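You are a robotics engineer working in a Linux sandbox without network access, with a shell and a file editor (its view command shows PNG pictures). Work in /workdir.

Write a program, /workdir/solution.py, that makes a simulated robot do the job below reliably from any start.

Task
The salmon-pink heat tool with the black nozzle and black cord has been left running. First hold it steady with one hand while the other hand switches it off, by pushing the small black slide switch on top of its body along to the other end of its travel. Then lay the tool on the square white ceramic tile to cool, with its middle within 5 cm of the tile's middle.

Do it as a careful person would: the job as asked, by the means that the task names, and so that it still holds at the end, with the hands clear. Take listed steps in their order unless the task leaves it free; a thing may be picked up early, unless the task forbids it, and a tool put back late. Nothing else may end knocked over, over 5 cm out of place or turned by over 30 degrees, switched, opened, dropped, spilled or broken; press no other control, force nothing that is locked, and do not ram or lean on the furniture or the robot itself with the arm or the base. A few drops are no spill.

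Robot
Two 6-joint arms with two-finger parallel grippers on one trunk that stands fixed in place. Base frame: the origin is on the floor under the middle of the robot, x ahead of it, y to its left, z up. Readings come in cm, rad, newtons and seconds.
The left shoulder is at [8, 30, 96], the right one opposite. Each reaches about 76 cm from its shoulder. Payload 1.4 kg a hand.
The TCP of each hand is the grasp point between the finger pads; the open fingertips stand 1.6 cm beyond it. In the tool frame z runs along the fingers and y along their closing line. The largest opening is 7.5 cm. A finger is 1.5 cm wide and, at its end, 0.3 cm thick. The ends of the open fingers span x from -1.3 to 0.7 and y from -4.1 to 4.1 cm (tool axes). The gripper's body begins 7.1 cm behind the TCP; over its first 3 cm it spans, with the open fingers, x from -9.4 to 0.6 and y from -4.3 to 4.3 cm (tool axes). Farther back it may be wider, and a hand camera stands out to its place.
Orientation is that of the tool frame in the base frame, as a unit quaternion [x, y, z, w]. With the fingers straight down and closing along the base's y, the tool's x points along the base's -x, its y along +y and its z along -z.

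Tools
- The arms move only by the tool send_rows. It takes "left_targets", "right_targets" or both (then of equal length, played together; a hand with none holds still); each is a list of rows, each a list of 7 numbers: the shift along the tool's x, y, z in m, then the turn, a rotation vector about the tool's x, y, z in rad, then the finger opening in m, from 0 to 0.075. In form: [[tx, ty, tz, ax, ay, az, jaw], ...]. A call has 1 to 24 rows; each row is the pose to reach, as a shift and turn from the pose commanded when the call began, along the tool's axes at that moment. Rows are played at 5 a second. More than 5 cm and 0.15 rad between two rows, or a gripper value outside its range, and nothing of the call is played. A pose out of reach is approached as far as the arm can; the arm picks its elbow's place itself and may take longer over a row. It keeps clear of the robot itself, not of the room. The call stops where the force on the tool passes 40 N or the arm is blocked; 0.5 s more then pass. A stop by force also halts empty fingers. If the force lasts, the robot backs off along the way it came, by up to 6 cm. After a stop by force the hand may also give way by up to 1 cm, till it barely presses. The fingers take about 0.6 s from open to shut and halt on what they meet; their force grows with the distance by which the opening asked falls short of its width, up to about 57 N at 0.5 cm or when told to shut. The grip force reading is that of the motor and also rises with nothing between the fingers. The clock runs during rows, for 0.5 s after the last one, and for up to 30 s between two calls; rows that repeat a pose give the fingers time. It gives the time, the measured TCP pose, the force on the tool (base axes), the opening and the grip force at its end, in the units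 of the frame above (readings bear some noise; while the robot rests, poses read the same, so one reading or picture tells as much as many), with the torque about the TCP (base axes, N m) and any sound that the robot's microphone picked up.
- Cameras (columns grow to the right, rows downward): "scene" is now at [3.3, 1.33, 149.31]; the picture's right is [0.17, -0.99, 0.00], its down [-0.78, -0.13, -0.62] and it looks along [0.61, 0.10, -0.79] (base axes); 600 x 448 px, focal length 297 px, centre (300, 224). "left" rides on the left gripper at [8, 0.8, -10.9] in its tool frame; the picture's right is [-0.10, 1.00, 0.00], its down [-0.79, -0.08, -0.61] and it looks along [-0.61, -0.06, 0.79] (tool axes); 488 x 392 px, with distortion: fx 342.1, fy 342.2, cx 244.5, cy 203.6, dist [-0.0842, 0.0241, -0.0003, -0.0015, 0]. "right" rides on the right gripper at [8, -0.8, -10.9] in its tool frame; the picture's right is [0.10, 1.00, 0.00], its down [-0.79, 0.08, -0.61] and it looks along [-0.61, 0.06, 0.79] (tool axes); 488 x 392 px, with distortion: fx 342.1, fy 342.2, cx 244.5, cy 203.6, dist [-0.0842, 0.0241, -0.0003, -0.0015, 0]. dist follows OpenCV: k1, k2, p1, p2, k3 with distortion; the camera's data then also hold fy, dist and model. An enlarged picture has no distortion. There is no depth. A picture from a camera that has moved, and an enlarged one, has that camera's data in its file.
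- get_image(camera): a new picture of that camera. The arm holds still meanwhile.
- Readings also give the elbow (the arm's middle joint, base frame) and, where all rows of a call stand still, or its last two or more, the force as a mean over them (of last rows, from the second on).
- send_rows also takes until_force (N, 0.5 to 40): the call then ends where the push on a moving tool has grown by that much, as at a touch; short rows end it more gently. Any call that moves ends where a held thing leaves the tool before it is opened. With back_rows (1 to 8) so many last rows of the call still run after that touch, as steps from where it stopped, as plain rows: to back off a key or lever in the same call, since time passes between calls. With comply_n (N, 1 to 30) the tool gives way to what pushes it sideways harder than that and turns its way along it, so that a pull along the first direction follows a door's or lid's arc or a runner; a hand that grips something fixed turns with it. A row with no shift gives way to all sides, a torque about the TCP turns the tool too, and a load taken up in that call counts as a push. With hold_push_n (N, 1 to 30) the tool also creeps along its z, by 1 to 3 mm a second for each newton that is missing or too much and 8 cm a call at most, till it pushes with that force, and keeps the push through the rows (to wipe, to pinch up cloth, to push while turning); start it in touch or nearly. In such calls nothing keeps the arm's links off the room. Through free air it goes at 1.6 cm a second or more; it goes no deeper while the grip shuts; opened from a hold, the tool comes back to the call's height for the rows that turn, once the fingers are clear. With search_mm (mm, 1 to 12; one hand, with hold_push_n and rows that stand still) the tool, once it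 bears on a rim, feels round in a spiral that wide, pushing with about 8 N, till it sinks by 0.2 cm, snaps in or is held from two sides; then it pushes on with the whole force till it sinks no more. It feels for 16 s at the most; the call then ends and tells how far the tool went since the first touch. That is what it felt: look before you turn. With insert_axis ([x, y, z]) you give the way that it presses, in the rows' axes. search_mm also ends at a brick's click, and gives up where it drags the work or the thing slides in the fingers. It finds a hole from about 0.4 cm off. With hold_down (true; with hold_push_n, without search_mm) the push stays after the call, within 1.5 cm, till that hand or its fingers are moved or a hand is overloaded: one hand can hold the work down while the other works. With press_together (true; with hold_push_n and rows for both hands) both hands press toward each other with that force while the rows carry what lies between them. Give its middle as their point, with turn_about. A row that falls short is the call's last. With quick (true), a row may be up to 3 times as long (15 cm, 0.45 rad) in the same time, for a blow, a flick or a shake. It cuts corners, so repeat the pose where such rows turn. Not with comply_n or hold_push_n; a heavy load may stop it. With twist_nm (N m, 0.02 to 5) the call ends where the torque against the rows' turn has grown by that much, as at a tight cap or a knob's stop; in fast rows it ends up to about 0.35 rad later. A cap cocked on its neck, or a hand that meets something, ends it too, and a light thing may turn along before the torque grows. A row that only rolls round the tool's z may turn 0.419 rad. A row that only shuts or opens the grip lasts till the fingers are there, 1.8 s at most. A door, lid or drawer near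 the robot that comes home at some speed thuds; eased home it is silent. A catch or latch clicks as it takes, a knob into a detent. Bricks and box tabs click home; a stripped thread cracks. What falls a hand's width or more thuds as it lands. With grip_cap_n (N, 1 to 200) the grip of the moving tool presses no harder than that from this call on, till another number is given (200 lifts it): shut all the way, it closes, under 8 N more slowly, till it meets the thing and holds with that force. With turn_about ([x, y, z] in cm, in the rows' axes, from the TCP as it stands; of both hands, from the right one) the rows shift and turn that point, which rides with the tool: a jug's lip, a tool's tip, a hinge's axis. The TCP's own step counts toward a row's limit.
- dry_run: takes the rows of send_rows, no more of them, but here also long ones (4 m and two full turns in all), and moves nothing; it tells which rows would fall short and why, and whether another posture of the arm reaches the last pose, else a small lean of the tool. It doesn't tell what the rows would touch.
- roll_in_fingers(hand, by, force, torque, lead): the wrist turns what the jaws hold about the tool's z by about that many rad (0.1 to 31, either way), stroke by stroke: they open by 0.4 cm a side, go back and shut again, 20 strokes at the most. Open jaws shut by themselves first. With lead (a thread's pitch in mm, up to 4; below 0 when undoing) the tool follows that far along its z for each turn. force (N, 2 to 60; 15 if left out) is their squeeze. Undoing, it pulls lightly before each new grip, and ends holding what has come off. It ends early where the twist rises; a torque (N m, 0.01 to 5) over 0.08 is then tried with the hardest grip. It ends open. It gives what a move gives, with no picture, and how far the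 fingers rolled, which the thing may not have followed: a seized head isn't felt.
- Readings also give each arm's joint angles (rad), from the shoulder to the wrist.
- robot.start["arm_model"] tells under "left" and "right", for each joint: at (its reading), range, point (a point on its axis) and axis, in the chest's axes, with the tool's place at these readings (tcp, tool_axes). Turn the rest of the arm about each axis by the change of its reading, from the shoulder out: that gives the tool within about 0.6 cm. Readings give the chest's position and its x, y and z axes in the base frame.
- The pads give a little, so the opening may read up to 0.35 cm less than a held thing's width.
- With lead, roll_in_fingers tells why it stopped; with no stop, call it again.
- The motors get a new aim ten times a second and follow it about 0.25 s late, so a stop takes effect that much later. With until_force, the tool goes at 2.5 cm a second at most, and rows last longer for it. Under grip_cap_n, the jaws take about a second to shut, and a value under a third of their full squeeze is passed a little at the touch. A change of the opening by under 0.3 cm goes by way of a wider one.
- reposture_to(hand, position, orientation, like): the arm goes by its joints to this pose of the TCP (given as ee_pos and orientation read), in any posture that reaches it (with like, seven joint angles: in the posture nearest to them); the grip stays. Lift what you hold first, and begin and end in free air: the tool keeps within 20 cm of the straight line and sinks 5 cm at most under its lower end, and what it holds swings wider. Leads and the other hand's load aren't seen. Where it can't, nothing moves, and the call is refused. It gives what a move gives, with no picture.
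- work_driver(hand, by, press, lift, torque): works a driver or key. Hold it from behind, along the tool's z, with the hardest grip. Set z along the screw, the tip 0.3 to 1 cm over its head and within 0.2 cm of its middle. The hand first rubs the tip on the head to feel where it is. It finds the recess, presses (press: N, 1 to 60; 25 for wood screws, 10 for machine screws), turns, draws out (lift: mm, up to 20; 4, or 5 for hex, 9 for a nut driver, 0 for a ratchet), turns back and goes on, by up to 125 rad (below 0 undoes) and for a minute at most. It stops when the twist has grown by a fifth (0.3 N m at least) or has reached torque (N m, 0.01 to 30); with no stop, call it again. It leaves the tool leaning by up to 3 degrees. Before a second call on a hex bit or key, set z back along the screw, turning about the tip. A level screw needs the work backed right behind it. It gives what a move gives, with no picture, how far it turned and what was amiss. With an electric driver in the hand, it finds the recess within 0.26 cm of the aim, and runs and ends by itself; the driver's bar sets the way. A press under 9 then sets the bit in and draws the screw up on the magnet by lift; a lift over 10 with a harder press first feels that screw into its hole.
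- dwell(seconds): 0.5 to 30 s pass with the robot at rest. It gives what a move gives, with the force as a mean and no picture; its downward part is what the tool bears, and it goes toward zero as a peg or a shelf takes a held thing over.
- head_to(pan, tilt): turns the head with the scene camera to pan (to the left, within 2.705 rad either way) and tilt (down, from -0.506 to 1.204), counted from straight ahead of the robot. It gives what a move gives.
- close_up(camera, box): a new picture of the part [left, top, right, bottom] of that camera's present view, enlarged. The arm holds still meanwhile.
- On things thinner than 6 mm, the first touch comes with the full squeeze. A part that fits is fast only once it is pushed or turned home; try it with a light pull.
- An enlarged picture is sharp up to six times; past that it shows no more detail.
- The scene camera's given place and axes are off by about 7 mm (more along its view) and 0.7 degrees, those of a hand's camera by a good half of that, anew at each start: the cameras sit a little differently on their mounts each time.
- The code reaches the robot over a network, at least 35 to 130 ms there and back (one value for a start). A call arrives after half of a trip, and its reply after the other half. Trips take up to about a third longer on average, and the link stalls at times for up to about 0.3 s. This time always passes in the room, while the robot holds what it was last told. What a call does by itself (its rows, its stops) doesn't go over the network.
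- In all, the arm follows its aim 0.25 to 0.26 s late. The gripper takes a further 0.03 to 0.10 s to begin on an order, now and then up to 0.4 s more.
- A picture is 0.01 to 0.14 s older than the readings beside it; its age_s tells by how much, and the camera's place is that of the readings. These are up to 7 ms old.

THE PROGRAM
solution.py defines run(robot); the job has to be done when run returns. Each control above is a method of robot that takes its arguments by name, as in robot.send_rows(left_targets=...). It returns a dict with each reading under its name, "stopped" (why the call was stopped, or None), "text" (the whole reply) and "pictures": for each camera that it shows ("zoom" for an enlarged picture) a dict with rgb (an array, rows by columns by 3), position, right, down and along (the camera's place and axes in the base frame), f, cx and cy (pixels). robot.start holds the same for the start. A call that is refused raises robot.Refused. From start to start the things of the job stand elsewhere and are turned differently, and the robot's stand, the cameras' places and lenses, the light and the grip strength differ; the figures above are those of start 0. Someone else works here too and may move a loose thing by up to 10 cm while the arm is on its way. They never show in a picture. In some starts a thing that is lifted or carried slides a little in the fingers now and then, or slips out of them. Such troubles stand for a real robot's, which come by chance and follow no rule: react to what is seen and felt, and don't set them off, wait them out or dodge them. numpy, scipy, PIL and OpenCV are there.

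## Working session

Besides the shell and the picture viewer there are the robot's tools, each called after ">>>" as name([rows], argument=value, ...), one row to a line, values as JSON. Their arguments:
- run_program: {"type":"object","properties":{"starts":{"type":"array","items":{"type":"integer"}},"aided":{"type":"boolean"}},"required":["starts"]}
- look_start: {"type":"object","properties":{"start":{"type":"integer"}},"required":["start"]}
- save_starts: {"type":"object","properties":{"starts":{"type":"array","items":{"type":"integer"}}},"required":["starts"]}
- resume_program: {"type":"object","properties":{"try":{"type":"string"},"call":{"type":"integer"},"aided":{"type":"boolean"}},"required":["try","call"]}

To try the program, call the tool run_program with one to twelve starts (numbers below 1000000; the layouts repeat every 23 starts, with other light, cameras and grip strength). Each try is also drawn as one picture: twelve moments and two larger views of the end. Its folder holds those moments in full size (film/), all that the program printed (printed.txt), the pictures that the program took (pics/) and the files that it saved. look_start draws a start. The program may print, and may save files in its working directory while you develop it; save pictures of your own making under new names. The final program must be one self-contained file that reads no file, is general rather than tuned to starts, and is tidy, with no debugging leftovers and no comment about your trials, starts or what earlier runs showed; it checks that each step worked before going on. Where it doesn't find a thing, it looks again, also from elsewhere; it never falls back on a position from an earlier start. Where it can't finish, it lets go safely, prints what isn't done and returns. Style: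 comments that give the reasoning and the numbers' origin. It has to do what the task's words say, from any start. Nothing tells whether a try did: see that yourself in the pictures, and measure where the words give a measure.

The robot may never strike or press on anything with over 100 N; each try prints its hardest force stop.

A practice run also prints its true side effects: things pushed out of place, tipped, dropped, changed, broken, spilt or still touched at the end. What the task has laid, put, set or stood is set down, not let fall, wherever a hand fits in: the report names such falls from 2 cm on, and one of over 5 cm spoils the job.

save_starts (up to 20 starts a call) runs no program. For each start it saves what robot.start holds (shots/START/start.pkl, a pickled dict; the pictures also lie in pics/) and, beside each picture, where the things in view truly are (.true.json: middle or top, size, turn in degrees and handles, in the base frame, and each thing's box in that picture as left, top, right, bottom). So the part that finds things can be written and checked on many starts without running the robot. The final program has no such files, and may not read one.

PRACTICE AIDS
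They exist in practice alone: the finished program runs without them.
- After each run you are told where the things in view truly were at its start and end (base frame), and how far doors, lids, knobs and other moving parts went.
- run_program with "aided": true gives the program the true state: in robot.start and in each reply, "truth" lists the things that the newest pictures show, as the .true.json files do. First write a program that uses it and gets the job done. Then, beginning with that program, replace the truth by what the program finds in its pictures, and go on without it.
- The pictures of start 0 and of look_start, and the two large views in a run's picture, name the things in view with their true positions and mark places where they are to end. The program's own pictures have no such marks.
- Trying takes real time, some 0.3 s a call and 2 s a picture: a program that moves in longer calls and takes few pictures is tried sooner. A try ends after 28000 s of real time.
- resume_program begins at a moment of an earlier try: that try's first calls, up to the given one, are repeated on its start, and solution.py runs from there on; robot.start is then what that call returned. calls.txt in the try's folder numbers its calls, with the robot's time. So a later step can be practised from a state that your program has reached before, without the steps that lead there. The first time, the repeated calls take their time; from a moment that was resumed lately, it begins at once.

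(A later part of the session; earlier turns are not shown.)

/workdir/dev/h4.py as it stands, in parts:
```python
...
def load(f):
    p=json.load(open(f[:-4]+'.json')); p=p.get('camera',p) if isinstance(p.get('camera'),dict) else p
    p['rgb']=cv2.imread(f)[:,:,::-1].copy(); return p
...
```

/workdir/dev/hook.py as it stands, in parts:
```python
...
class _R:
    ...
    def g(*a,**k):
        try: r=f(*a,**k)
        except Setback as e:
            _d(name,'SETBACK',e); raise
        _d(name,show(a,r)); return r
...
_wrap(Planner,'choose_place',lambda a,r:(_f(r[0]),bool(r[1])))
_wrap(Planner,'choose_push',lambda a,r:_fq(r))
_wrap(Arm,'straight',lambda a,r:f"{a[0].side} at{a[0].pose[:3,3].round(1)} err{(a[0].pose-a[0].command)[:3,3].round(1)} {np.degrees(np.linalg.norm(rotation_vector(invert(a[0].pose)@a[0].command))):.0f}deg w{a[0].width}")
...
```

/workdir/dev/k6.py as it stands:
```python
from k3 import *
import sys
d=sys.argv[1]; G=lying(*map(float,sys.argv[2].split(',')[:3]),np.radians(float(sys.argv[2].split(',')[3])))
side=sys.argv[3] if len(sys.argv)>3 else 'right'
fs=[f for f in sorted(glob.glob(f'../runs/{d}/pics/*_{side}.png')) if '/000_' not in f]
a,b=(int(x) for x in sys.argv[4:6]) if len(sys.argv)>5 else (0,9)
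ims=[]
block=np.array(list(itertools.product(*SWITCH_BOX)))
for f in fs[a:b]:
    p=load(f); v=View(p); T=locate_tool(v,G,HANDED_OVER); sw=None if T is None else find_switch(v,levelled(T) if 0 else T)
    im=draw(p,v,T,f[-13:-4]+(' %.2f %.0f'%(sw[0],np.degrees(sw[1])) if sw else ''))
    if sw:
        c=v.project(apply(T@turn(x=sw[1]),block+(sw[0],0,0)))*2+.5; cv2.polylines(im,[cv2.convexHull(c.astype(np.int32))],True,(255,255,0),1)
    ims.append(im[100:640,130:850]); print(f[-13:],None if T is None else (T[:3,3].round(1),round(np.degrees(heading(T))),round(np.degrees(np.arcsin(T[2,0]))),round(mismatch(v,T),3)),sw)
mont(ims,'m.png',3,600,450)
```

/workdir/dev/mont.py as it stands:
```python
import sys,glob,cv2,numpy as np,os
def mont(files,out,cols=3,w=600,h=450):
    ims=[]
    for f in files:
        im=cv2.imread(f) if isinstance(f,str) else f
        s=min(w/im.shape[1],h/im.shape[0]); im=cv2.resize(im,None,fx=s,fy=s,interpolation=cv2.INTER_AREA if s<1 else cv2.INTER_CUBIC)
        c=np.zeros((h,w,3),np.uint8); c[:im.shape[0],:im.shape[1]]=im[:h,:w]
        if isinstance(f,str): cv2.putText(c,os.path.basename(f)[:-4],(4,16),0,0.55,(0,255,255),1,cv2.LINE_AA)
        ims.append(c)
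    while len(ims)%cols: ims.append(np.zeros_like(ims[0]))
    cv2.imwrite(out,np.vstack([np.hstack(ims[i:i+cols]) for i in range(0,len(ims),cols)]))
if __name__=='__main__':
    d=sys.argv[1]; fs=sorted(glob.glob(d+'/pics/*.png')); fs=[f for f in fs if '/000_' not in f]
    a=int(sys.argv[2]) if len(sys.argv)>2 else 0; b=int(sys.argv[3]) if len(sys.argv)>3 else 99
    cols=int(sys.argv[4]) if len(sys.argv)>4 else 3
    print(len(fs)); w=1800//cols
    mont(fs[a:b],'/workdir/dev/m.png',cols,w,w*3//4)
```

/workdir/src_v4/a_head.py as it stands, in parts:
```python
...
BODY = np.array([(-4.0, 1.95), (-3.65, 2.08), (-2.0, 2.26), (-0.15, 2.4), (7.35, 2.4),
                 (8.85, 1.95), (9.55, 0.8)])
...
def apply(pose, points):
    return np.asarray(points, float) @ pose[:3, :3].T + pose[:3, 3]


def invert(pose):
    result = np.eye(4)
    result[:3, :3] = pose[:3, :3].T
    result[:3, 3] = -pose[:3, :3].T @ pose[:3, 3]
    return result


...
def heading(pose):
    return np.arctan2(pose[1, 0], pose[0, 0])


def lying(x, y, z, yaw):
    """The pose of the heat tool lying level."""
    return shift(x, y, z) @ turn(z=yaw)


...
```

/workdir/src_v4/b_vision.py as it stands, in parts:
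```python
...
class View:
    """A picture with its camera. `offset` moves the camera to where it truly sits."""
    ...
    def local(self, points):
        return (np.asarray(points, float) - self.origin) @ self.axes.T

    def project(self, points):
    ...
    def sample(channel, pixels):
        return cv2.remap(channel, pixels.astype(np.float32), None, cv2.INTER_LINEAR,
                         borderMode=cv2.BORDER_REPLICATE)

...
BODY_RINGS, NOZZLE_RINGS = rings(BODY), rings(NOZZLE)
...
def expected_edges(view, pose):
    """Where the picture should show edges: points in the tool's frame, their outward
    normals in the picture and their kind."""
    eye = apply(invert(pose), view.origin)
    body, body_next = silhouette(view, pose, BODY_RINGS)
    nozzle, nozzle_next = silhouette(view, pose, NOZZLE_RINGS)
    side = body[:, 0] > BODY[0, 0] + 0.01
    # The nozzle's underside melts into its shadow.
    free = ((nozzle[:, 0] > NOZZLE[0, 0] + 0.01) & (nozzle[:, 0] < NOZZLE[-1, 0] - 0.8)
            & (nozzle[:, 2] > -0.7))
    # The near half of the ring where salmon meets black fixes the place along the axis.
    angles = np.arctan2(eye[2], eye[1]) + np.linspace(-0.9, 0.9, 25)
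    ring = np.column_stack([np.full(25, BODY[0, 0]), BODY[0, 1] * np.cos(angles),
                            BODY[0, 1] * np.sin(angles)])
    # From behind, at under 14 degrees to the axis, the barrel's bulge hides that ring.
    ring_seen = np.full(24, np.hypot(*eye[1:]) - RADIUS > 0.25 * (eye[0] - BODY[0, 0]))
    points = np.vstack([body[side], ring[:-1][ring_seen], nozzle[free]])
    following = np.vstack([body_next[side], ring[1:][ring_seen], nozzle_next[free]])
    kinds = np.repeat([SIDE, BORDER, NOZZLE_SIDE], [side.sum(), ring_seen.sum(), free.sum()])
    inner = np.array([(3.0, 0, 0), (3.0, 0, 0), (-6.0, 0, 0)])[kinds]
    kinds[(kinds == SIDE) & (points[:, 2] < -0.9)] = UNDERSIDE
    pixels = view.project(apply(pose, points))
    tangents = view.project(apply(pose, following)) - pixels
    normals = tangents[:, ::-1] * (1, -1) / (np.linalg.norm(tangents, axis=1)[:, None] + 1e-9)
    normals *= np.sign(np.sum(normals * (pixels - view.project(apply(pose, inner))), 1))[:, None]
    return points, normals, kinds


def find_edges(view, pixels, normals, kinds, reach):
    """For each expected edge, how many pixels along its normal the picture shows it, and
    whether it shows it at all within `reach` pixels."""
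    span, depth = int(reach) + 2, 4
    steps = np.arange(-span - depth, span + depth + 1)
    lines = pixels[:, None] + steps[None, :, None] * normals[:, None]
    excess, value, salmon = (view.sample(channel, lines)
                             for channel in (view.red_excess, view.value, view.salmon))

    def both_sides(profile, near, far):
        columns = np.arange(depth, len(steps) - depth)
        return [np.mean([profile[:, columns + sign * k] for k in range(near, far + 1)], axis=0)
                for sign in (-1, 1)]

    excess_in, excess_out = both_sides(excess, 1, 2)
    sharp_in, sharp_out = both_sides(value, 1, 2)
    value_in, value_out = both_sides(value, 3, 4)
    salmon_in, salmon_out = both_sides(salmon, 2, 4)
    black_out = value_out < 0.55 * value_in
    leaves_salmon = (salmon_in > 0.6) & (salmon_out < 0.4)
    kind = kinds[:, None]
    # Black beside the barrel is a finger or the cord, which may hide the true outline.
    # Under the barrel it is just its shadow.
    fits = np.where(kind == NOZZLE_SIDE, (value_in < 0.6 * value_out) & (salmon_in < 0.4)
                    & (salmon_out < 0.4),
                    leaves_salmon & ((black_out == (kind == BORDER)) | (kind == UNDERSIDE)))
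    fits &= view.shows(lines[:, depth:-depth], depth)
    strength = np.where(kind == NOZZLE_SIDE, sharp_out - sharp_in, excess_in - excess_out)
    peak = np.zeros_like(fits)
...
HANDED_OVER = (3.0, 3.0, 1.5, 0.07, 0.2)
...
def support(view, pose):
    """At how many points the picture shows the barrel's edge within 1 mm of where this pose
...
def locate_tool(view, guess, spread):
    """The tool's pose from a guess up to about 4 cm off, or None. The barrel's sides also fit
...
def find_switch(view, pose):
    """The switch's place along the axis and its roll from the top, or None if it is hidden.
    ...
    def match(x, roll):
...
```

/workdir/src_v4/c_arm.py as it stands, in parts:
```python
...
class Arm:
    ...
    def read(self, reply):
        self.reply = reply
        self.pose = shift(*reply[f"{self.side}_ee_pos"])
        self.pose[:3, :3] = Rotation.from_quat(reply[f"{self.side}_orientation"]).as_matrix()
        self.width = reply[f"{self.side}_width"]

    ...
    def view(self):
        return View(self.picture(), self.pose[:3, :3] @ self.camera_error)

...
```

```bash
cd /workdir/dev && cat k3.py | head -30 && python3 k6.py 017_start25 55.2,8.3,77.9,3 right 2 7
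```

```text
from h4 import *
from mont import mont
def draw(p,v,T,tag=''):
    im=cv2.resize(p['rgb'][:,:,::-1].copy(),None,fx=2,fy=2,interpolation=cv2.INTER_CUBIC)
    if T is not None:
        pts,n,k=expected_edges(v,T); px=v.project(apply(T,pts)); size=np.maximum(v.local(apply(T,pts))[:,2],1)/v.f
        f,ok=find_edges(v,px,n,k,max(0.25/np.median(size),3))
        for a,b,c,d in zip(px,n,f,ok):
            cv2.circle(im,tuple((a*2+.5).astype(int)),1,(0,255,0) if d else (0,255,255),-1)
            if d: cv2.circle(im,tuple(((a+b*c)*2+.5).astype(int)),1,(255,0,0),-1)
    cv2.putText(im,tag,(4,20),0,0.7,(255,255,255),2); return im
if __name__=='__main__':
  ims=[]
  for f,g in(('015_start11/pics/016',(60.7,10.3,78.4,132)),('015_start11/pics/133',(61.5,5.4,78.4,139)),('015_start14/pics/015',(46.5,14.7,78.4,166))):
    p=load(f'../runs/{f}_left.png'); v=View(p); G=lying(*g[:3],np.radians(g[3])); best=None
    for a,b in itertools.product((0,-2.5,2.5),(0,-2.5,2.5)):
        T=fit_tool(v,G@shift(a,b),1.5)
        print(f,a,b,None if T is None else (T[:3,3].round(1),round(np.degrees(heading(T))),round(np.degrees(np.arcsin(T[2,0]))),round(mismatch(v,T),3)))
        if T is not None and(best is None or mismatch(v,T)<mismatch(v,best)): best=T
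    ims+=[draw(p,v,G if best is None else best,f)[:500,200:800],np.dstack([cv2.resize((v.salmon*255).astype(np.uint8),None,fx=2,fy=2)]*3)[:500,200:800]]
  mont(ims[::2]+ims[1::2],'m.png',3,600,500)
036_right.png (array([55.7,  7.3, 76.1]), -2, -4, np.float64(0.008)) (1.1200000000000003, -0.06689626408435174)
038_right.png (array([56.6,  8.4, 75.2]), 0, -6, np.float64(0.028)) (1.8400000000000003, 0.009552604215486676)
044_right.png (array([56.5,  8.2, 76.6]), -2, -4, np.float64(0.026)) (0.4000000000000001, -0.4326369071619883)
051_right.png (array([56.3,  8.3, 76.1]), -1, -9, np.float64(0.01)) (2.3200000000000007, 0.017744568195944083)
059_right.png (array([56.3,  8.2, 76. ]), -1, -8, np.float64(0.009)) (2.0800000000000005, -0.07778169717325562)
```

View /workdir/dev/m.png

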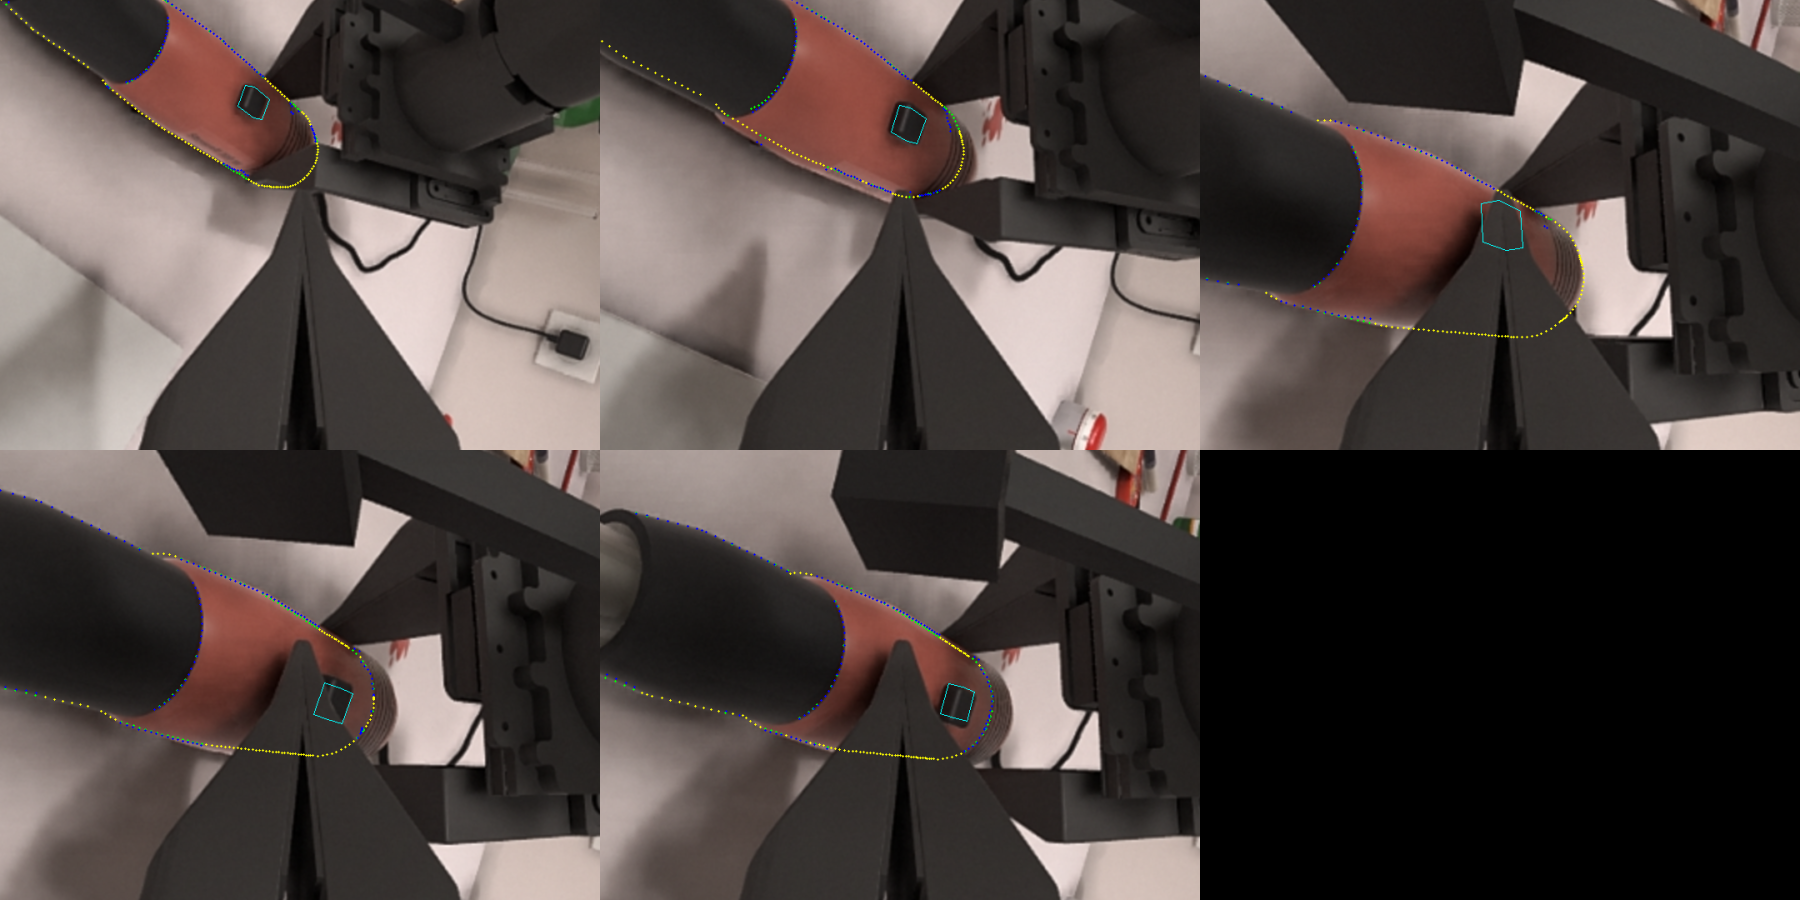

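```bash
cd /workdir/dev && cat h4.py | head -20; cat > k13.py <<'EOF'
from k3 import *
import sys
ims=[]
for d,n in (('017_start25','038'),('018_start32',None),('018_start35',None)):
    fs=[f for f in sorted(glob.glob(f'../runs/{d}/pics/*_right.png')) if '/000_' not in f]
    L=open(f'../runs/{d}/debug.txt').read().split('\n')
    allf=[f for f in sorted(glob.glob(f'../runs/{d}/pics/*.png')) if '/000_' not in f]
    idx=[i for i,l in enumerate(L) if ' pic ' in l]
    f=[f for f,i in zip(allf,idx) if 'right' in f and 'find_switch' in L[i+2]][0]
    print(f)
    p=load(f); v=View(p)
    crop=lambda a:cv2.resize(a[40:200,90:310],None,fx=3,fy=3,interpolation=cv2.INTER_NEAREST)
    red=cv2.applyColorMap(np.clip(v.redness/0.7*255,0,255).astype(np.uint8),cv2.COLORMAP_JET)
    ims+=[crop(p['rgb'][:,:,::-1].copy()),crop(red),crop(np.dstack([(v.salmon*255).astype(np.uint8)]*3))]
mont(ims,'m.png',3,660,480)
EOF
python3 k13.py
```

```text
import sys,glob,json
exec(''.join(open('../src/'+f).read() for f in('a_head.py','b_vision.py','c_arm.py','d_plan.py')))
def load(f):
    p=json.load(open(f[:-4]+'.json')); p=p.get('camera',p) if isinstance(p.get('camera'),dict) else p
    p['rgb']=cv2.imread(f)[:,:,::-1].copy(); return p
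def hand_of(p,side):
    s=1 if side=='left' else -1
    A=np.array([[-0.10*s,1,0],[-0.79,-0.08*s,-0.61],[-0.61,-0.06*s,0.79]]); u,_,vt=np.linalg.svd(A); A=u@vt
    W=np.array([p[k] for k in('right','down','along')]); H=np.eye(4); H[:3,:3]=W.T@A
    H[:3,3]=np.array(p['position'])-H[:3,:3]@(8,0.8*s,-10.9); return H
if __name__=='__main__':
  for f in ['../runs/011_start4/pics/0%d_left.png'%n for n in(31,33,52,71)]+sorted(glob.glob('../runs/012_start4/pics/*left.png')):
    p=load(f); H=hand_of(p,'left'); v=View(p,H[:3,:3]@(0.03,-0.21,-0.15))
    T=locate_tool(v,lying(51.3,18.4,79.7,np.radians(-165)),0.8)
    if T is None: print(f,None); continue
    sw=find_switch(v,T); F=T@turn(x=sw[1] if sw else 0)
    print(f[-12:],T[:3,3].round(2),round(np.degrees(heading(T))),sw and np.round(sw,2),'tip',apply(invert(F)@H,[(0.45,0,1.6),(-1.05,0,1.6)]).round(2).tolist(), 'px',v.project(apply(H,(0.45,0,1.6))).round(1))
../runs/017_start25/pics/038_right.png
../runs/018_start32/pics/042_right.png
../runs/018_start35/pics/047_right.png
```

View /workdir/dev/m.png

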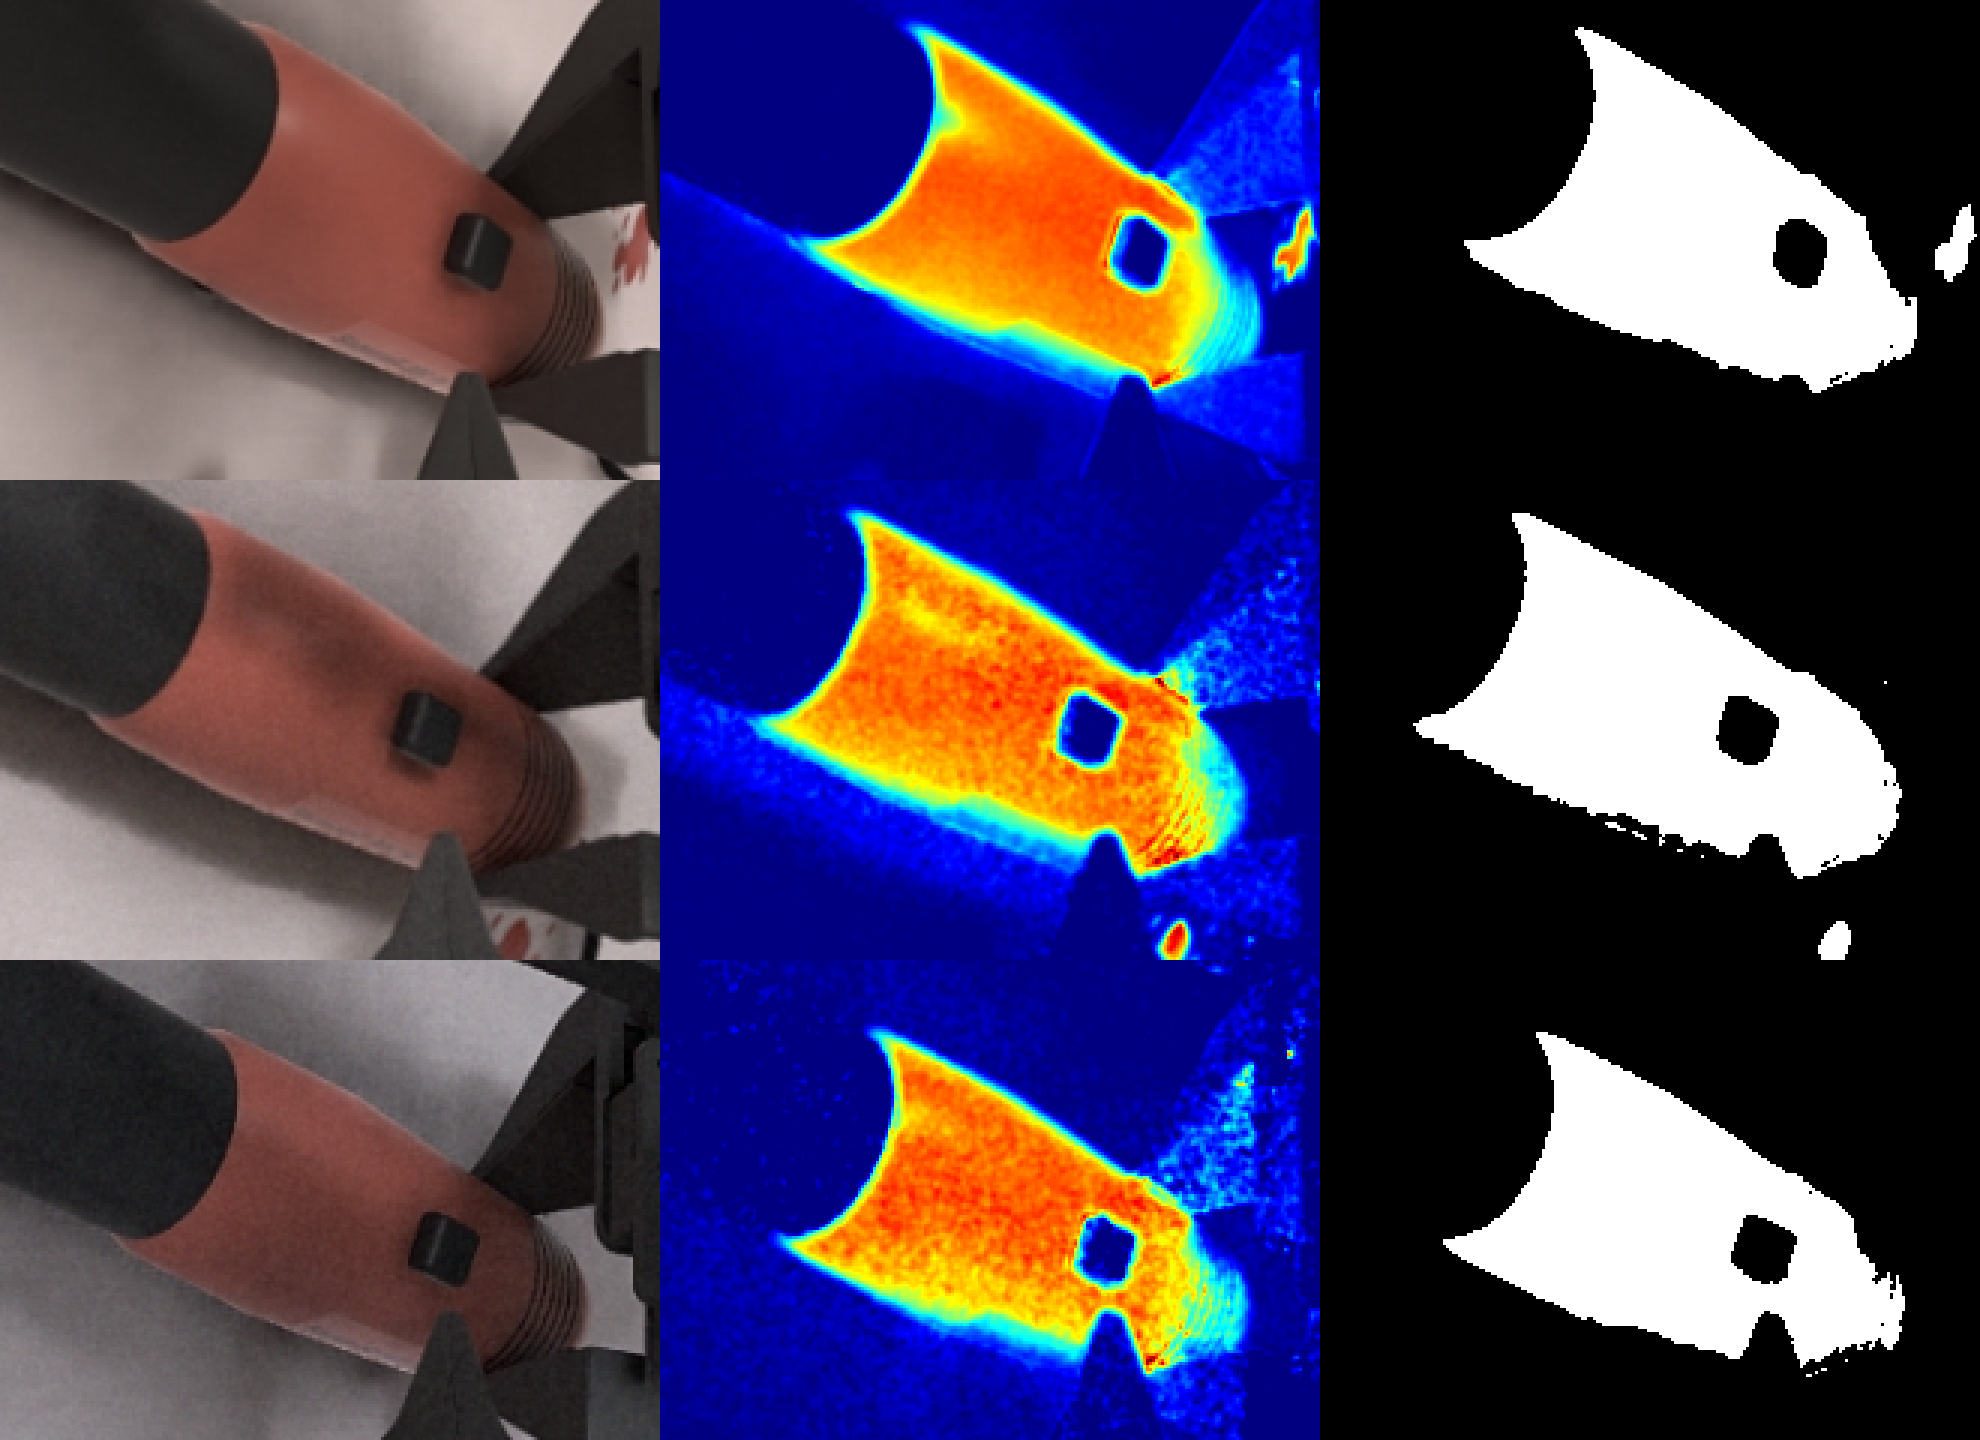

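```bash
cd /workdir/dev && rm -rf /tmp/v1 /tmp/v2 && mkdir /tmp/v1 /tmp/v2 && cp ../src/* /tmp/v1 && cp ../src/* /tmp/v2 && cat > k14.py <<'EOF'
# near/far looks of the switching hand: python3 k14.py SRC
import sys,glob,json,re
SRC=sys.argv[1]
exec(''.join(open(SRC+'/'+f).read() for f in('a_head.py','b_vision.py')))
from multiprocessing import Pool
cv2.setNumThreads(1)
def load(f):
    p=json.load(open(f[:-4]+'.json')); p['rgb']=cv2.imread(f)[:,:,::-1].copy(); return p
items=[]
for d in sorted(glob.glob('../runs/01[3-9]_start*')+glob.glob('../runs/02*_start*')):
    try: L=open(d+'/debug.txt').read().split('\n')
    except OSError: continue
    fs=[f for f in sorted(glob.glob(d+'/pics/*.png')) if '/000_' not in f]
    idx=[i for i,l in enumerate(L) if re.match(r'\d+s pic ',l)]
    if len(fs)!=len(idx): print('skip',d); continue
    for k,(f,i) in enumerate(zip(fs,idx)):
        if 'zoom' in f or 'scene' in f or 'find_switch' not in L[i+2]: continue
        m=re.search(r'T\[(.*?)\] y(\S+) t(\S+)(?: sw(\S+))?',L[i])
        if not m: continue
        far=fs[k-1] if 'locate_tool' in L[idx[k-1]+1] and fs[k-1][-8:]==f[-8:] else None
        items.append((f,far,[float(a) for a in m[1].split(',')],float(m[2]),m[4] and float(m[4])))
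def one(it):
    f,far,c,yaw,sw=it; G=lying(*c,np.radians(yaw)); F=None; fsw=None
    if far:
        v=View(load(far)); F=locate_tool(v,G,HANDED_OVER); G=G if F is None else F
        fsw=None if F is None else find_switch(v,F)
    v=View(load(f)); T=locate_tool(v,G,HANDED_OVER)
    return f,sw,F,fsw,T,None if T is None else find_switch(v,T),None if T is None else support(v,T)
with Pool(2) as p: R=p.map(one,items)
E=[];D=[]
for f,sw,F,fsw,T,s,su in R:
    e=None if s is None or sw is None else s[0]-(1.9-sw); d=None if F is None or T is None else np.linalg.norm((F-T)[:3,3])
    if e is not None:E.append(e)
    if d is not None:D.append(d)
    if len(sys.argv)>2 or e is None or abs(e)>0.25 or (d or 0)>0.9: print(f[8:],sw,'far',fsw and round(fsw[0],2),'near',s and round(s[0],2),'step',d and round(d,2),su)
print(len(R),'err',np.percentile(np.abs(E),[50,75,90,100]).round(2),'mean',np.mean(E).round(2),'step',np.percentile(D,[50,75,90,100]).round(2))
EOF
python3 k14.py ../src
python3 - <<'EOF'
s=open('/tmp/v1/b_vision.py').read()
s=s.replace('''    excess, value, salmon = (view.sample(channel, lines)
                             for channel in (view.red_excess, view.value, view.salmon))''','''    excess, value, salmon, redness = (
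        view.sample(channel, lines)
        for channel in (view.red_excess, view.value, view.salmon, view.redness))''')
s=s.replace('''    leaves_salmon = (salmon_in > 0.6) & (salmon_out < 0.4)
''','''    leaves_salmon = (salmon_in > 0.6) & (salmon_out < 0.4) & (both_sides(redness, 3, 4)[1] < 0.13)
''')
open('/tmp/v1/b_vision.py','w').write(s)
EOF
python3 k14.py /tmp/v1
```

```text
016_start29/pics/047_right.png 0.9 far 1.28 near 1.28 step 0.2 (np.int64(88), np.int64(98))
016_start29/pics/067_right.png -0.0 far None near 1.12 step None (np.int64(89), np.int64(94))
016_start29/pics/100_right.png -0.0 far None near 0.76 step None (np.int64(89), np.int64(96))
016_start29/pics/133_right.png -0.0 far None near 0.64 step None (np.int64(90), np.int64(95))
016_start37/pics/062_left.png -0.0 far None near 1.32 step None (np.int64(29), np.int64(66))
017_start25/pics/038_right.png 0.9 far 1.12 near 1.96 step 1.81 (np.int64(86), np.int64(162))
018_start32/pics/042_right.png 0.9 far 1.04 near 1.52 step 1.71 (np.int64(98), np.int64(159))
018_start32/pics/072_right.png -0.0 far None near 2.24 step None (np.int64(73), np.int64(151))
018_start35/pics/047_right.png 0.9 far 1.16 near 1.72 step 0.31 (np.int64(96), np.int64(153))
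49 err [0.1  0.2  0.61 1.26] mean 0.04 step [0.32 0.42 0.69 1.81]
013_start16/pics/153_right.png 0.9 far 1.08 near 0.56 step 1.94 (np.int64(42), np.int64(90))
013_start16/pics/174_right.png -0.0 far None near None step None (np.int64(48), np.int64(109))
015_start14/pics/114_right.png -0.0 far None near None step None None
016_start29/pics/067_right.png -0.0 far None near 1.12 step None (np.int64(77), np.int64(94))
016_start29/pics/100_right.png -0.0 far None near 0.72 step None (np.int64(79), np.int64(96))
016_start29/pics/133_right.png -0.0 far None near 0.72 step None (np.int64(80), np.int64(95))
016_start37/pics/033_left.png 0.9 far 0.56 near 0.8 step 2.17 (np.int64(52), np.int64(94))
016_start37/pics/062_left.png -0.0 far None near 1.4 step None (np.int64(29), np.int64(66))
018_start32/pics/042_right.png 0.9 far 0.96 near 1.36 step 0.84 (np.int64(74), np.int64(158))
49 err [0.12 0.2  0.39 1.18] mean -0.01 step [0.35 0.57 0.84 2.17]
```

```bash
cd /workdir/dev && for t in 0.15 0.17; do cp /tmp/v1/* /tmp/v2/; sed -i "s/\[1\] < 0.13)/[1] < $t)/" /tmp/v2/b_vision.py; echo == $t; python3 k14.py /tmp/v2; done
cp ../src/* /tmp/v2/; python3 - <<'EOF'
s=open('/tmp/v2/b_vision.py').read()
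s=s.replace('''    side = body[:, 0] > BODY[0, 0] + 0.01
''','''    side = body[:, 0] > BODY[0, 0] + 0.01
    if -eye[0] > 0.7 * np.hypot(*eye[1:]):
        side &= (body[:, 0] < 0) | ((body[:, 0] < 5) & (body[:, 2] > 0.8))
''')
open('/tmp/v2/b_vision.py','w').write(s)
EOF
echo == drop; python3 k14.py /tmp/v2
```

```text
== 0.15
013_start16/pics/153_right.png 0.9 far 1.08 near 0.56 step 1.83 (np.int64(41), np.int64(91))
013_start16/pics/174_right.png -0.0 far None near None step None (np.int64(49), np.int64(110))
013_start4/pics/057_left.png -0.0 far None near 2.2 step None (np.int64(57), np.int64(95))
016_start29/pics/047_right.png 0.9 far 1.28 near 1.28 step 0.22 (np.int64(81), np.int64(98))
016_start29/pics/067_right.png -0.0 far None near 1.12 step None (np.int64(77), np.int64(94))
016_start29/pics/100_right.png -0.0 far None near 0.8 step None (np.int64(82), np.int64(97))
016_start29/pics/133_right.png -0.0 far None near 0.72 step None (np.int64(80), np.int64(95))
016_start37/pics/062_left.png -0.0 far None near 1.4 step None (np.int64(29), np.int64(66))
017_start25/pics/038_right.png 0.9 far 1.04 near 1.76 step 0.96 (np.int64(66), np.int64(159))
018_start32/pics/042_right.png 0.9 far 0.96 near 1.36 step 0.89 (np.int64(75), np.int64(158))
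018_start32/pics/072_right.png -0.0 far None near 2.16 step None (np.int64(71), np.int64(151))
018_start35/pics/047_right.png 0.9 far 1.16 near 1.6 step 0.32 (np.int64(84), np.int64(152))
49 err [0.13 0.24 0.53 1.18] mean 0.02 step [0.35 0.58 0.83 1.83]
== 0.17
013_start16/pics/153_right.png 0.9 far 1.08 near 0.56 step 1.93 (np.int64(42), np.int64(90))
013_start16/pics/174_right.png -0.0 far None near None step None (np.int64(49), np.int64(109))
013_start4/pics/057_left.png -0.0 far None near 2.2 step None (np.int64(60), np.int64(94))
016_start29/pics/047_right.png 0.9 far 1.24 near 1.28 step 0.17 (np.int64(82), np.int64(98))
016_start29/pics/067_right.png -0.0 far None near 1.12 step None (np.int64(77), np.int64(94))
016_start29/pics/100_right.png -0.0 far None near 0.76 step None (np.int64(81), np.int64(97))
016_start29/pics/133_right.png -0.0 far None near 0.72 step None (np.int64(80), np.int64(95))
016_start37/pics/062_left.png -0.0 far None near 1.4 step None (np.int64(29), np.int64(66))
017_start25/pics/038_right.png 0.9 far 1.12 near 1.88 step 1.86 (np.int64(75), np.int64(162))
018_start32/pics/042_right.png 0.9 far 1.08 near 1.36 step 0.69 (np.int64(75), np.int64(158))
018_start32/pics/072_right.png -0.0 far None near 2.16 step None (np.int64(72), np.int64(151))
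018_start35/pics/047_right.png 0.9 far 1.16 near 1.68 step 0.34 (np.int64(95), np.int64(153))
49 err [0.14 0.2  0.55 1.18] mean 0.02 step [0.34 0.44 0.69 1.93]
== drop
016_start29/pics/067_right.png -0.0 far None near 1.04 step None (np.int64(66), np.int64(69))
016_start29/pics/100_right.png -0.0 far None near 0.68 step None (np.int64(63), np.int64(69))
016_start29/pics/133_right.png -0.0 far None near 0.64 step None (np.int64(65), np.int64(70))
016_start37/pics/062_left.png -0.0 far None near 1.32 step None (np.int64(29), np.int64(66))
017_start24/pics/044_right.png 0.9 far 1.36 near 1.28 step 0.16 (np.int64(44), np.int64(58))
017_start25/pics/038_right.png 0.9 far 0.44 near 2.44 step 0.77 (np.int64(43), np.int64(61))
49 err [0.1  0.18 0.34 1.44] mean 0.02 step [0.34 0.41 0.6  0.77]
```

```bash
cd /workdir/dev && cat > k15.py <<'EOF'
import sys,glob,json
exec(''.join(open(sys.argv[1]+'/'+f).read() for f in('a_head.py','b_vision.py')))
from mont import mont
def load(f):
    p=json.load(open(f[:-4]+'.json')); p['rgb']=cv2.imread(f)[:,:,::-1].copy(); return p
def draw(p,v,T,tag=''):
    im=cv2.resize(p['rgb'][:,:,::-1].copy(),None,fx=3,fy=3,interpolation=cv2.INTER_CUBIC)
    if T is not None:
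        for R in (BODY_RINGS,NOZZLE_RINGS): cv2.polylines(im,[cv2.convexHull((v.project(apply(T,R))*3+1).astype(np.int32))],True,(200,200,200),1)
        pts,n,k=expected_edges(v,T); px=v.project(apply(T,pts)); size=np.maximum(v.local(apply(T,pts))[:,2],1)/v.f
        f,ok=find_edges(v,px,n,k,max(0.25/np.median(size),3))
        for a,b,c,d in zip(px,n,f,ok):
            cv2.circle(im,tuple((a*3+1).astype(int)),1,(0,255,0) if d else (0,255,255),-1)
            if d: cv2.circle(im,tuple(((a+b*c)*3+1).astype(int)),1,(255,0,0),-1)
    return im
ims=[]
for d,ns,g in(('017_start25',('036','038'),(55.5,8.6,78.4,0)),('018_start32',('040','042'),None),('018_start35',('045','047'),None)):
    if g is None:
        import re
        L=open(f'../runs/{d}/debug.txt').read(); L=L[L.index('choose_push'):]; m=re.search(r'T\[(.*?)\] y(\S+)',L); g=[*map(float,m[1].split(',')),float(m[2])]
    T=lying(*g[:3],np.radians(g[3]))
    for n in ns:
        p=load(f'../runs/{d}/pics/{n}_right.png'); v=View(p); T=locate_tool(v,T,HANDED_OVER); sw=find_switch(v,T)
        print(d,n,g,T[:3,3].round(1),round(np.degrees(heading(T))),round(np.degrees(np.arcsin(T[2,0]))),sw,apply(invert(T),v.origin).round(1))
        ims.append(draw(p,v,T)[:660,100:1000])
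mont(ims,'m.png',2,900,660)
EOF
python3 k15.py /tmp/v2
```

```text
017_start25 036 (55.5, 8.6, 78.4, 0) [54.6  6.6 77.9] -4 0 (0.44000000000000006, -0.09888983583770793) [-15.8  -5.7  18.9]
017_start25 038 (55.5, 8.6, 78.4, 0) [54.9  7.3 78. ] -3 -1 (2.440000000000001, 0.7756592627157428) [-13.   -3.1  13.1]
018_start32 040 [54.8, 10.7, 78.4, 30.0] [55.  10.8 77.9] 32 0 (0.9600000000000003, -0.022501823134528046) [-17.3  -4.5  19.3]
018_start32 042 [54.8, 10.7, 78.4, 30.0] [54.9 11.1 77.8] 32 0 (1.0800000000000003, -0.03491671624743127) [-13.9  -3.   16. ]
018_start35 045 [58.0, 18.2, 78.4, -3.0] [58.4 18.4 77.7] -4 -1 (1.12, 0.004815640391626463) [-18.6  -5.8  18.4]
018_start35 047 [58.0, 18.2, 78.4, -3.0] [58.5 18.4 77.8] -4 -1 (1.1600000000000001, 0.016229232387489412) [-14.8  -2.7  15.4]
```

View /workdir/dev/m.png

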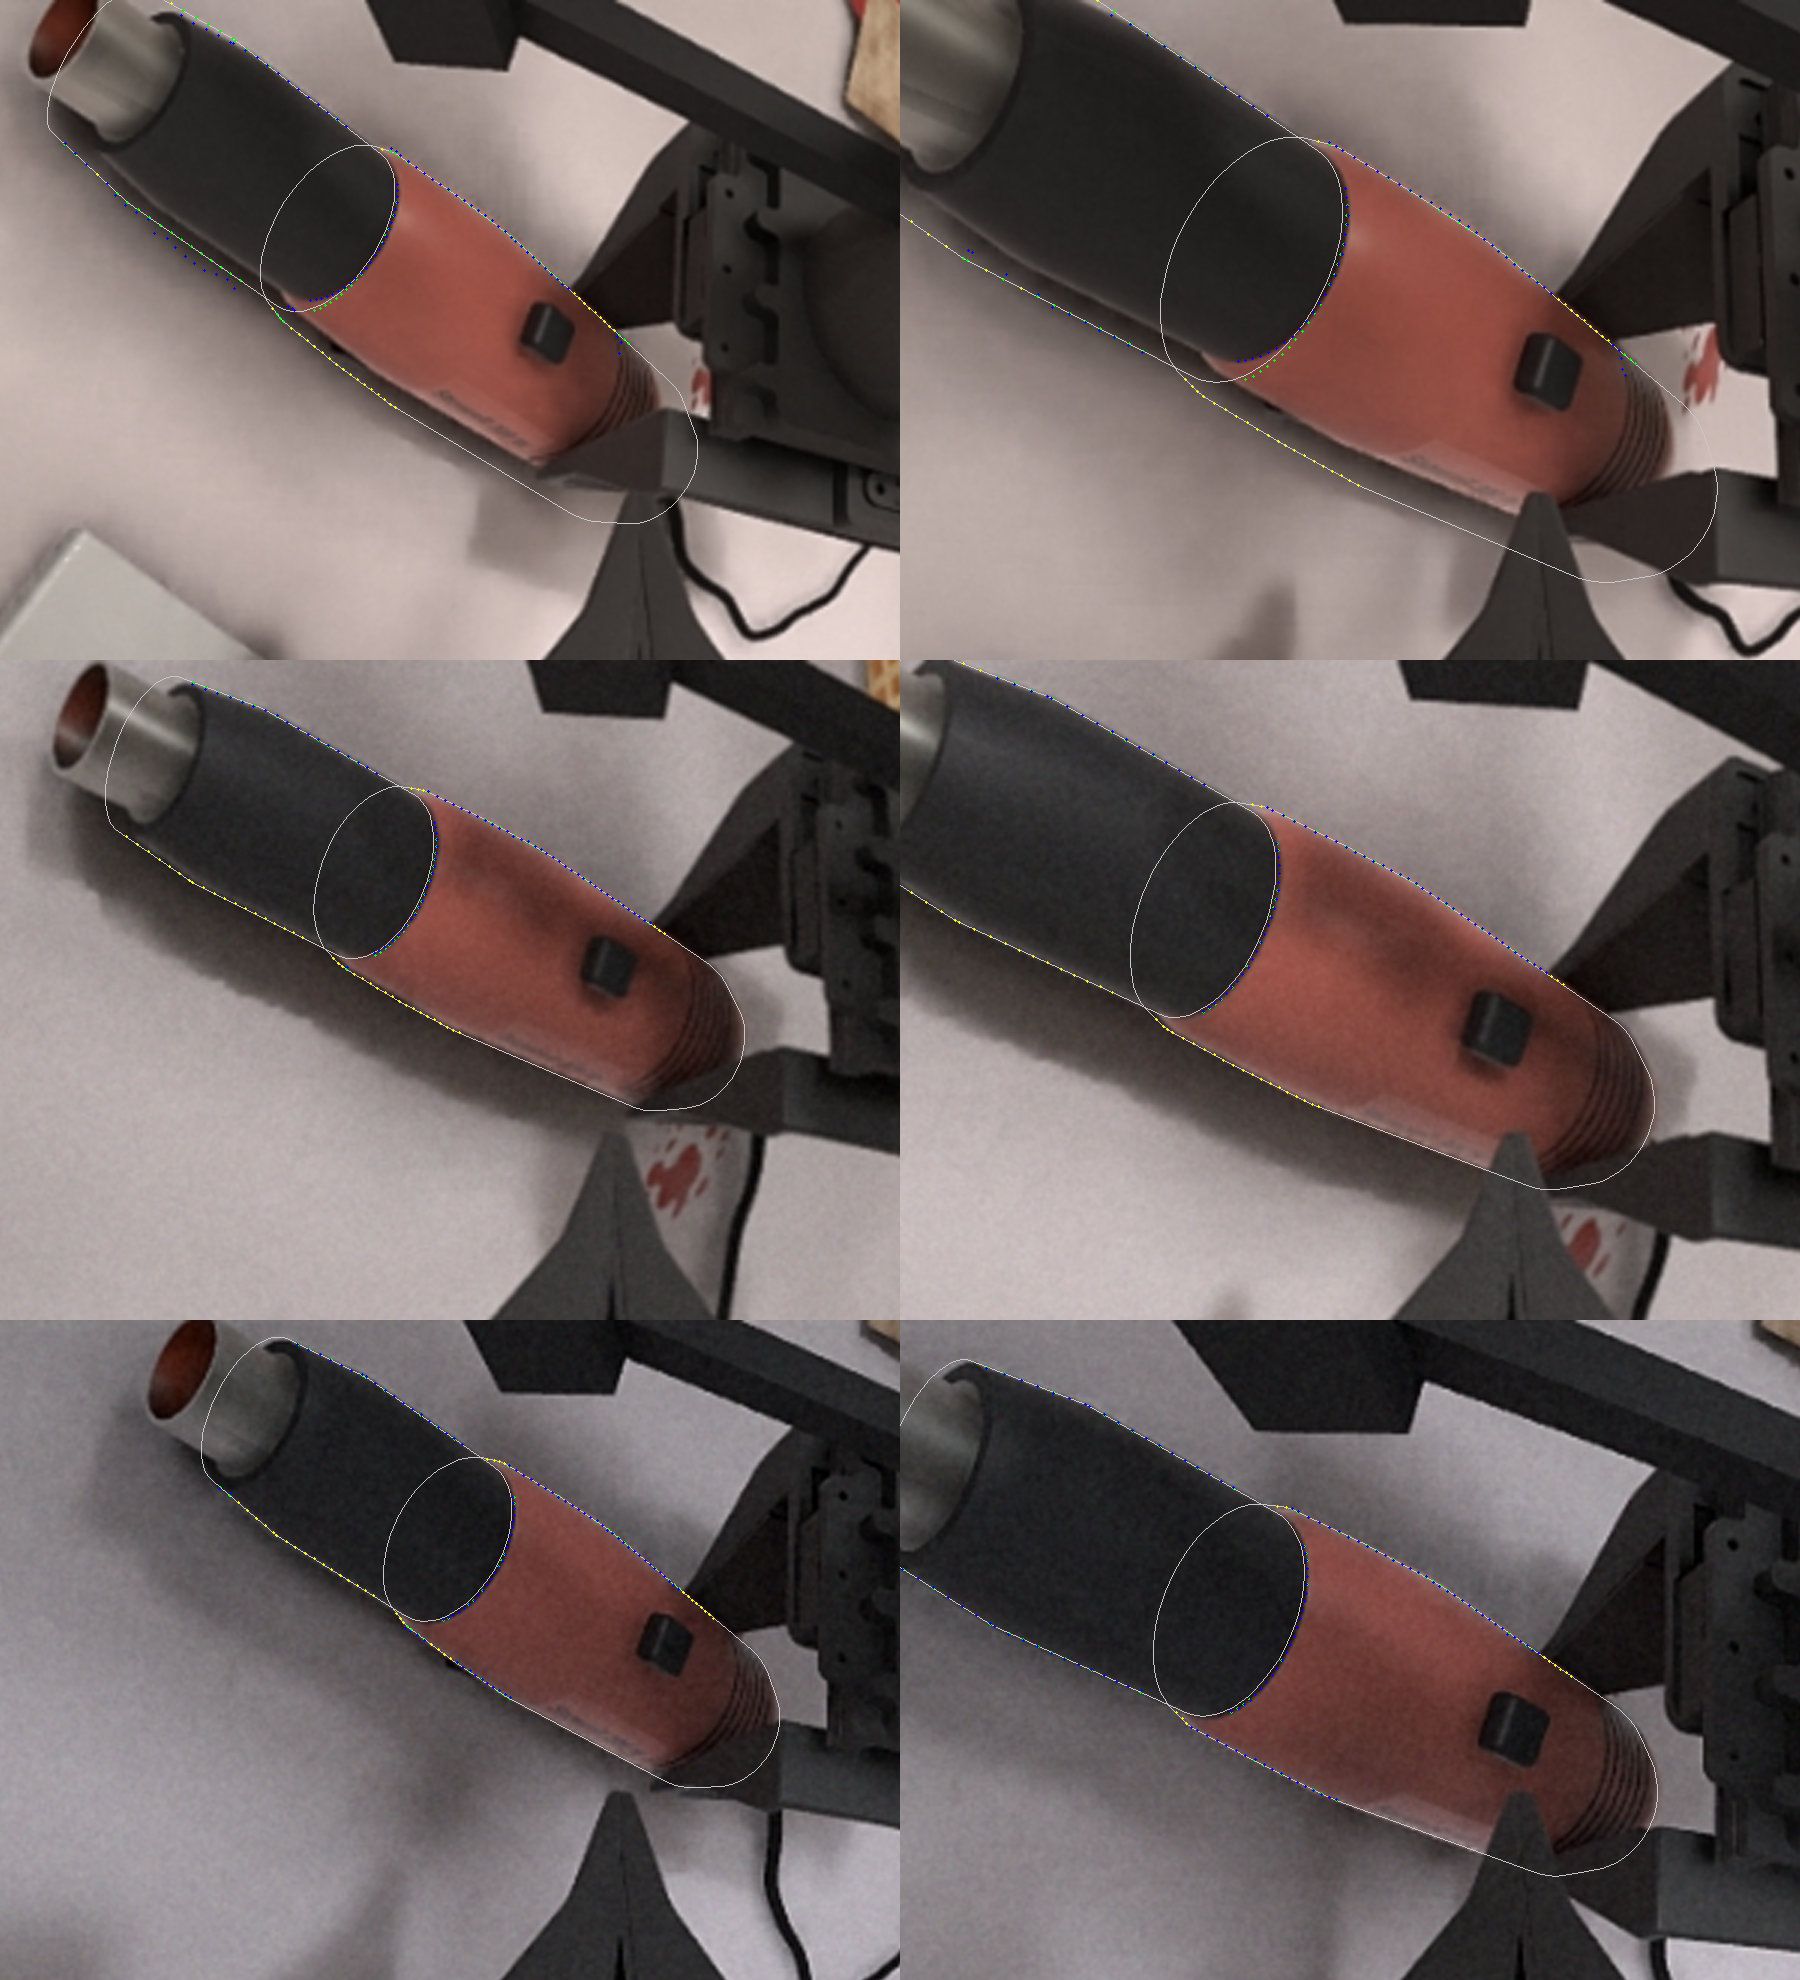

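```bash
cd /workdir/dev && for v in a b c; do rm -rf /tmp/v3; mkdir /tmp/v3; cp /tmp/v2/* /tmp/v3; 
case $v in
a) sed -i 's/np.linspace(-0.9, 0.9, 25)/np.linspace(-1.25, 1.25, 25)/' /tmp/v3/b_vision.py;;
b) sed -i 's/nozzle\[:, 2\] > -0.7/nozzle[:, 2] > -0.25/' /tmp/v3/b_vision.py;;
c) sed -i 's/np.linspace(-0.9, 0.9, 25)/np.linspace(-1.25, 1.25, 25)/; s/nozzle\[:, 2\] > -0.7/nozzle[:, 2] > -0.25/' /tmp/v3/b_vision.py;;
esac; echo == $v; python3 k14.py /tmp/v3 | grep -v start29; done
```

```text
== a
013_start4/pics/057_left.png -0.0 far None near 2.16 step None (np.int64(81), np.int64(94))
016_start37/pics/033_left.png 0.9 far 0.72 near 0.92 step 1.38 (np.int64(55), np.int64(96))
016_start37/pics/062_left.png -0.0 far None near 1.36 step None (np.int64(27), np.int64(72))
017_start24/pics/044_right.png 0.9 far 1.28 near 1.32 step 0.17 (np.int64(43), np.int64(57))
017_start25/pics/038_right.png 0.9 far 0.44 near 0.24 step 0.83 (np.int64(41), np.int64(59))
018_start32/pics/072_right.png -0.0 far None near 2.16 step None (np.int64(61), np.int64(78))
49 err [0.12 0.2  0.36 1.26] mean -0.02 step [0.31 0.38 0.72 1.38]
== b
016_start37/pics/033_left.png 0.9 far 0.56 near 0.8 step 2.04 (np.int64(57), np.int64(93))
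016_start37/pics/062_left.png -0.0 far None near 1.52 step None (np.int64(28), np.int64(66))
017_start25/pics/038_right.png 0.9 far 0.44 near 0.76 step 1.8 (np.int64(52), np.int64(79))
49 err [0.12 0.2  0.24 1.26] mean -0.01 step [0.32 0.39 0.69 2.04]
== c
013_start4/pics/057_left.png -0.0 far None near 2.16 step None (np.int64(81), np.int64(94))
016_start37/pics/033_left.png 0.9 far 0.56 near 0.4 step 0.44 (np.int64(47), np.int64(79))
016_start37/pics/062_left.png -0.0 far None near 1.64 step None (np.int64(26), np.int64(71))
017_start24/pics/044_right.png 0.9 far 1.28 near 1.32 step 0.17 (np.int64(43), np.int64(57))
017_start25/pics/038_right.png 0.9 far 0.52 near 0.88 step 2.12 (np.int64(52), np.int64(78))
018_start32/pics/072_right.png -0.0 far None near 2.16 step None (np.int64(61), np.int64(78))
49 err [0.12 0.2  0.27 1.26] mean -0.01 step [0.27 0.39 0.64 2.12]
```

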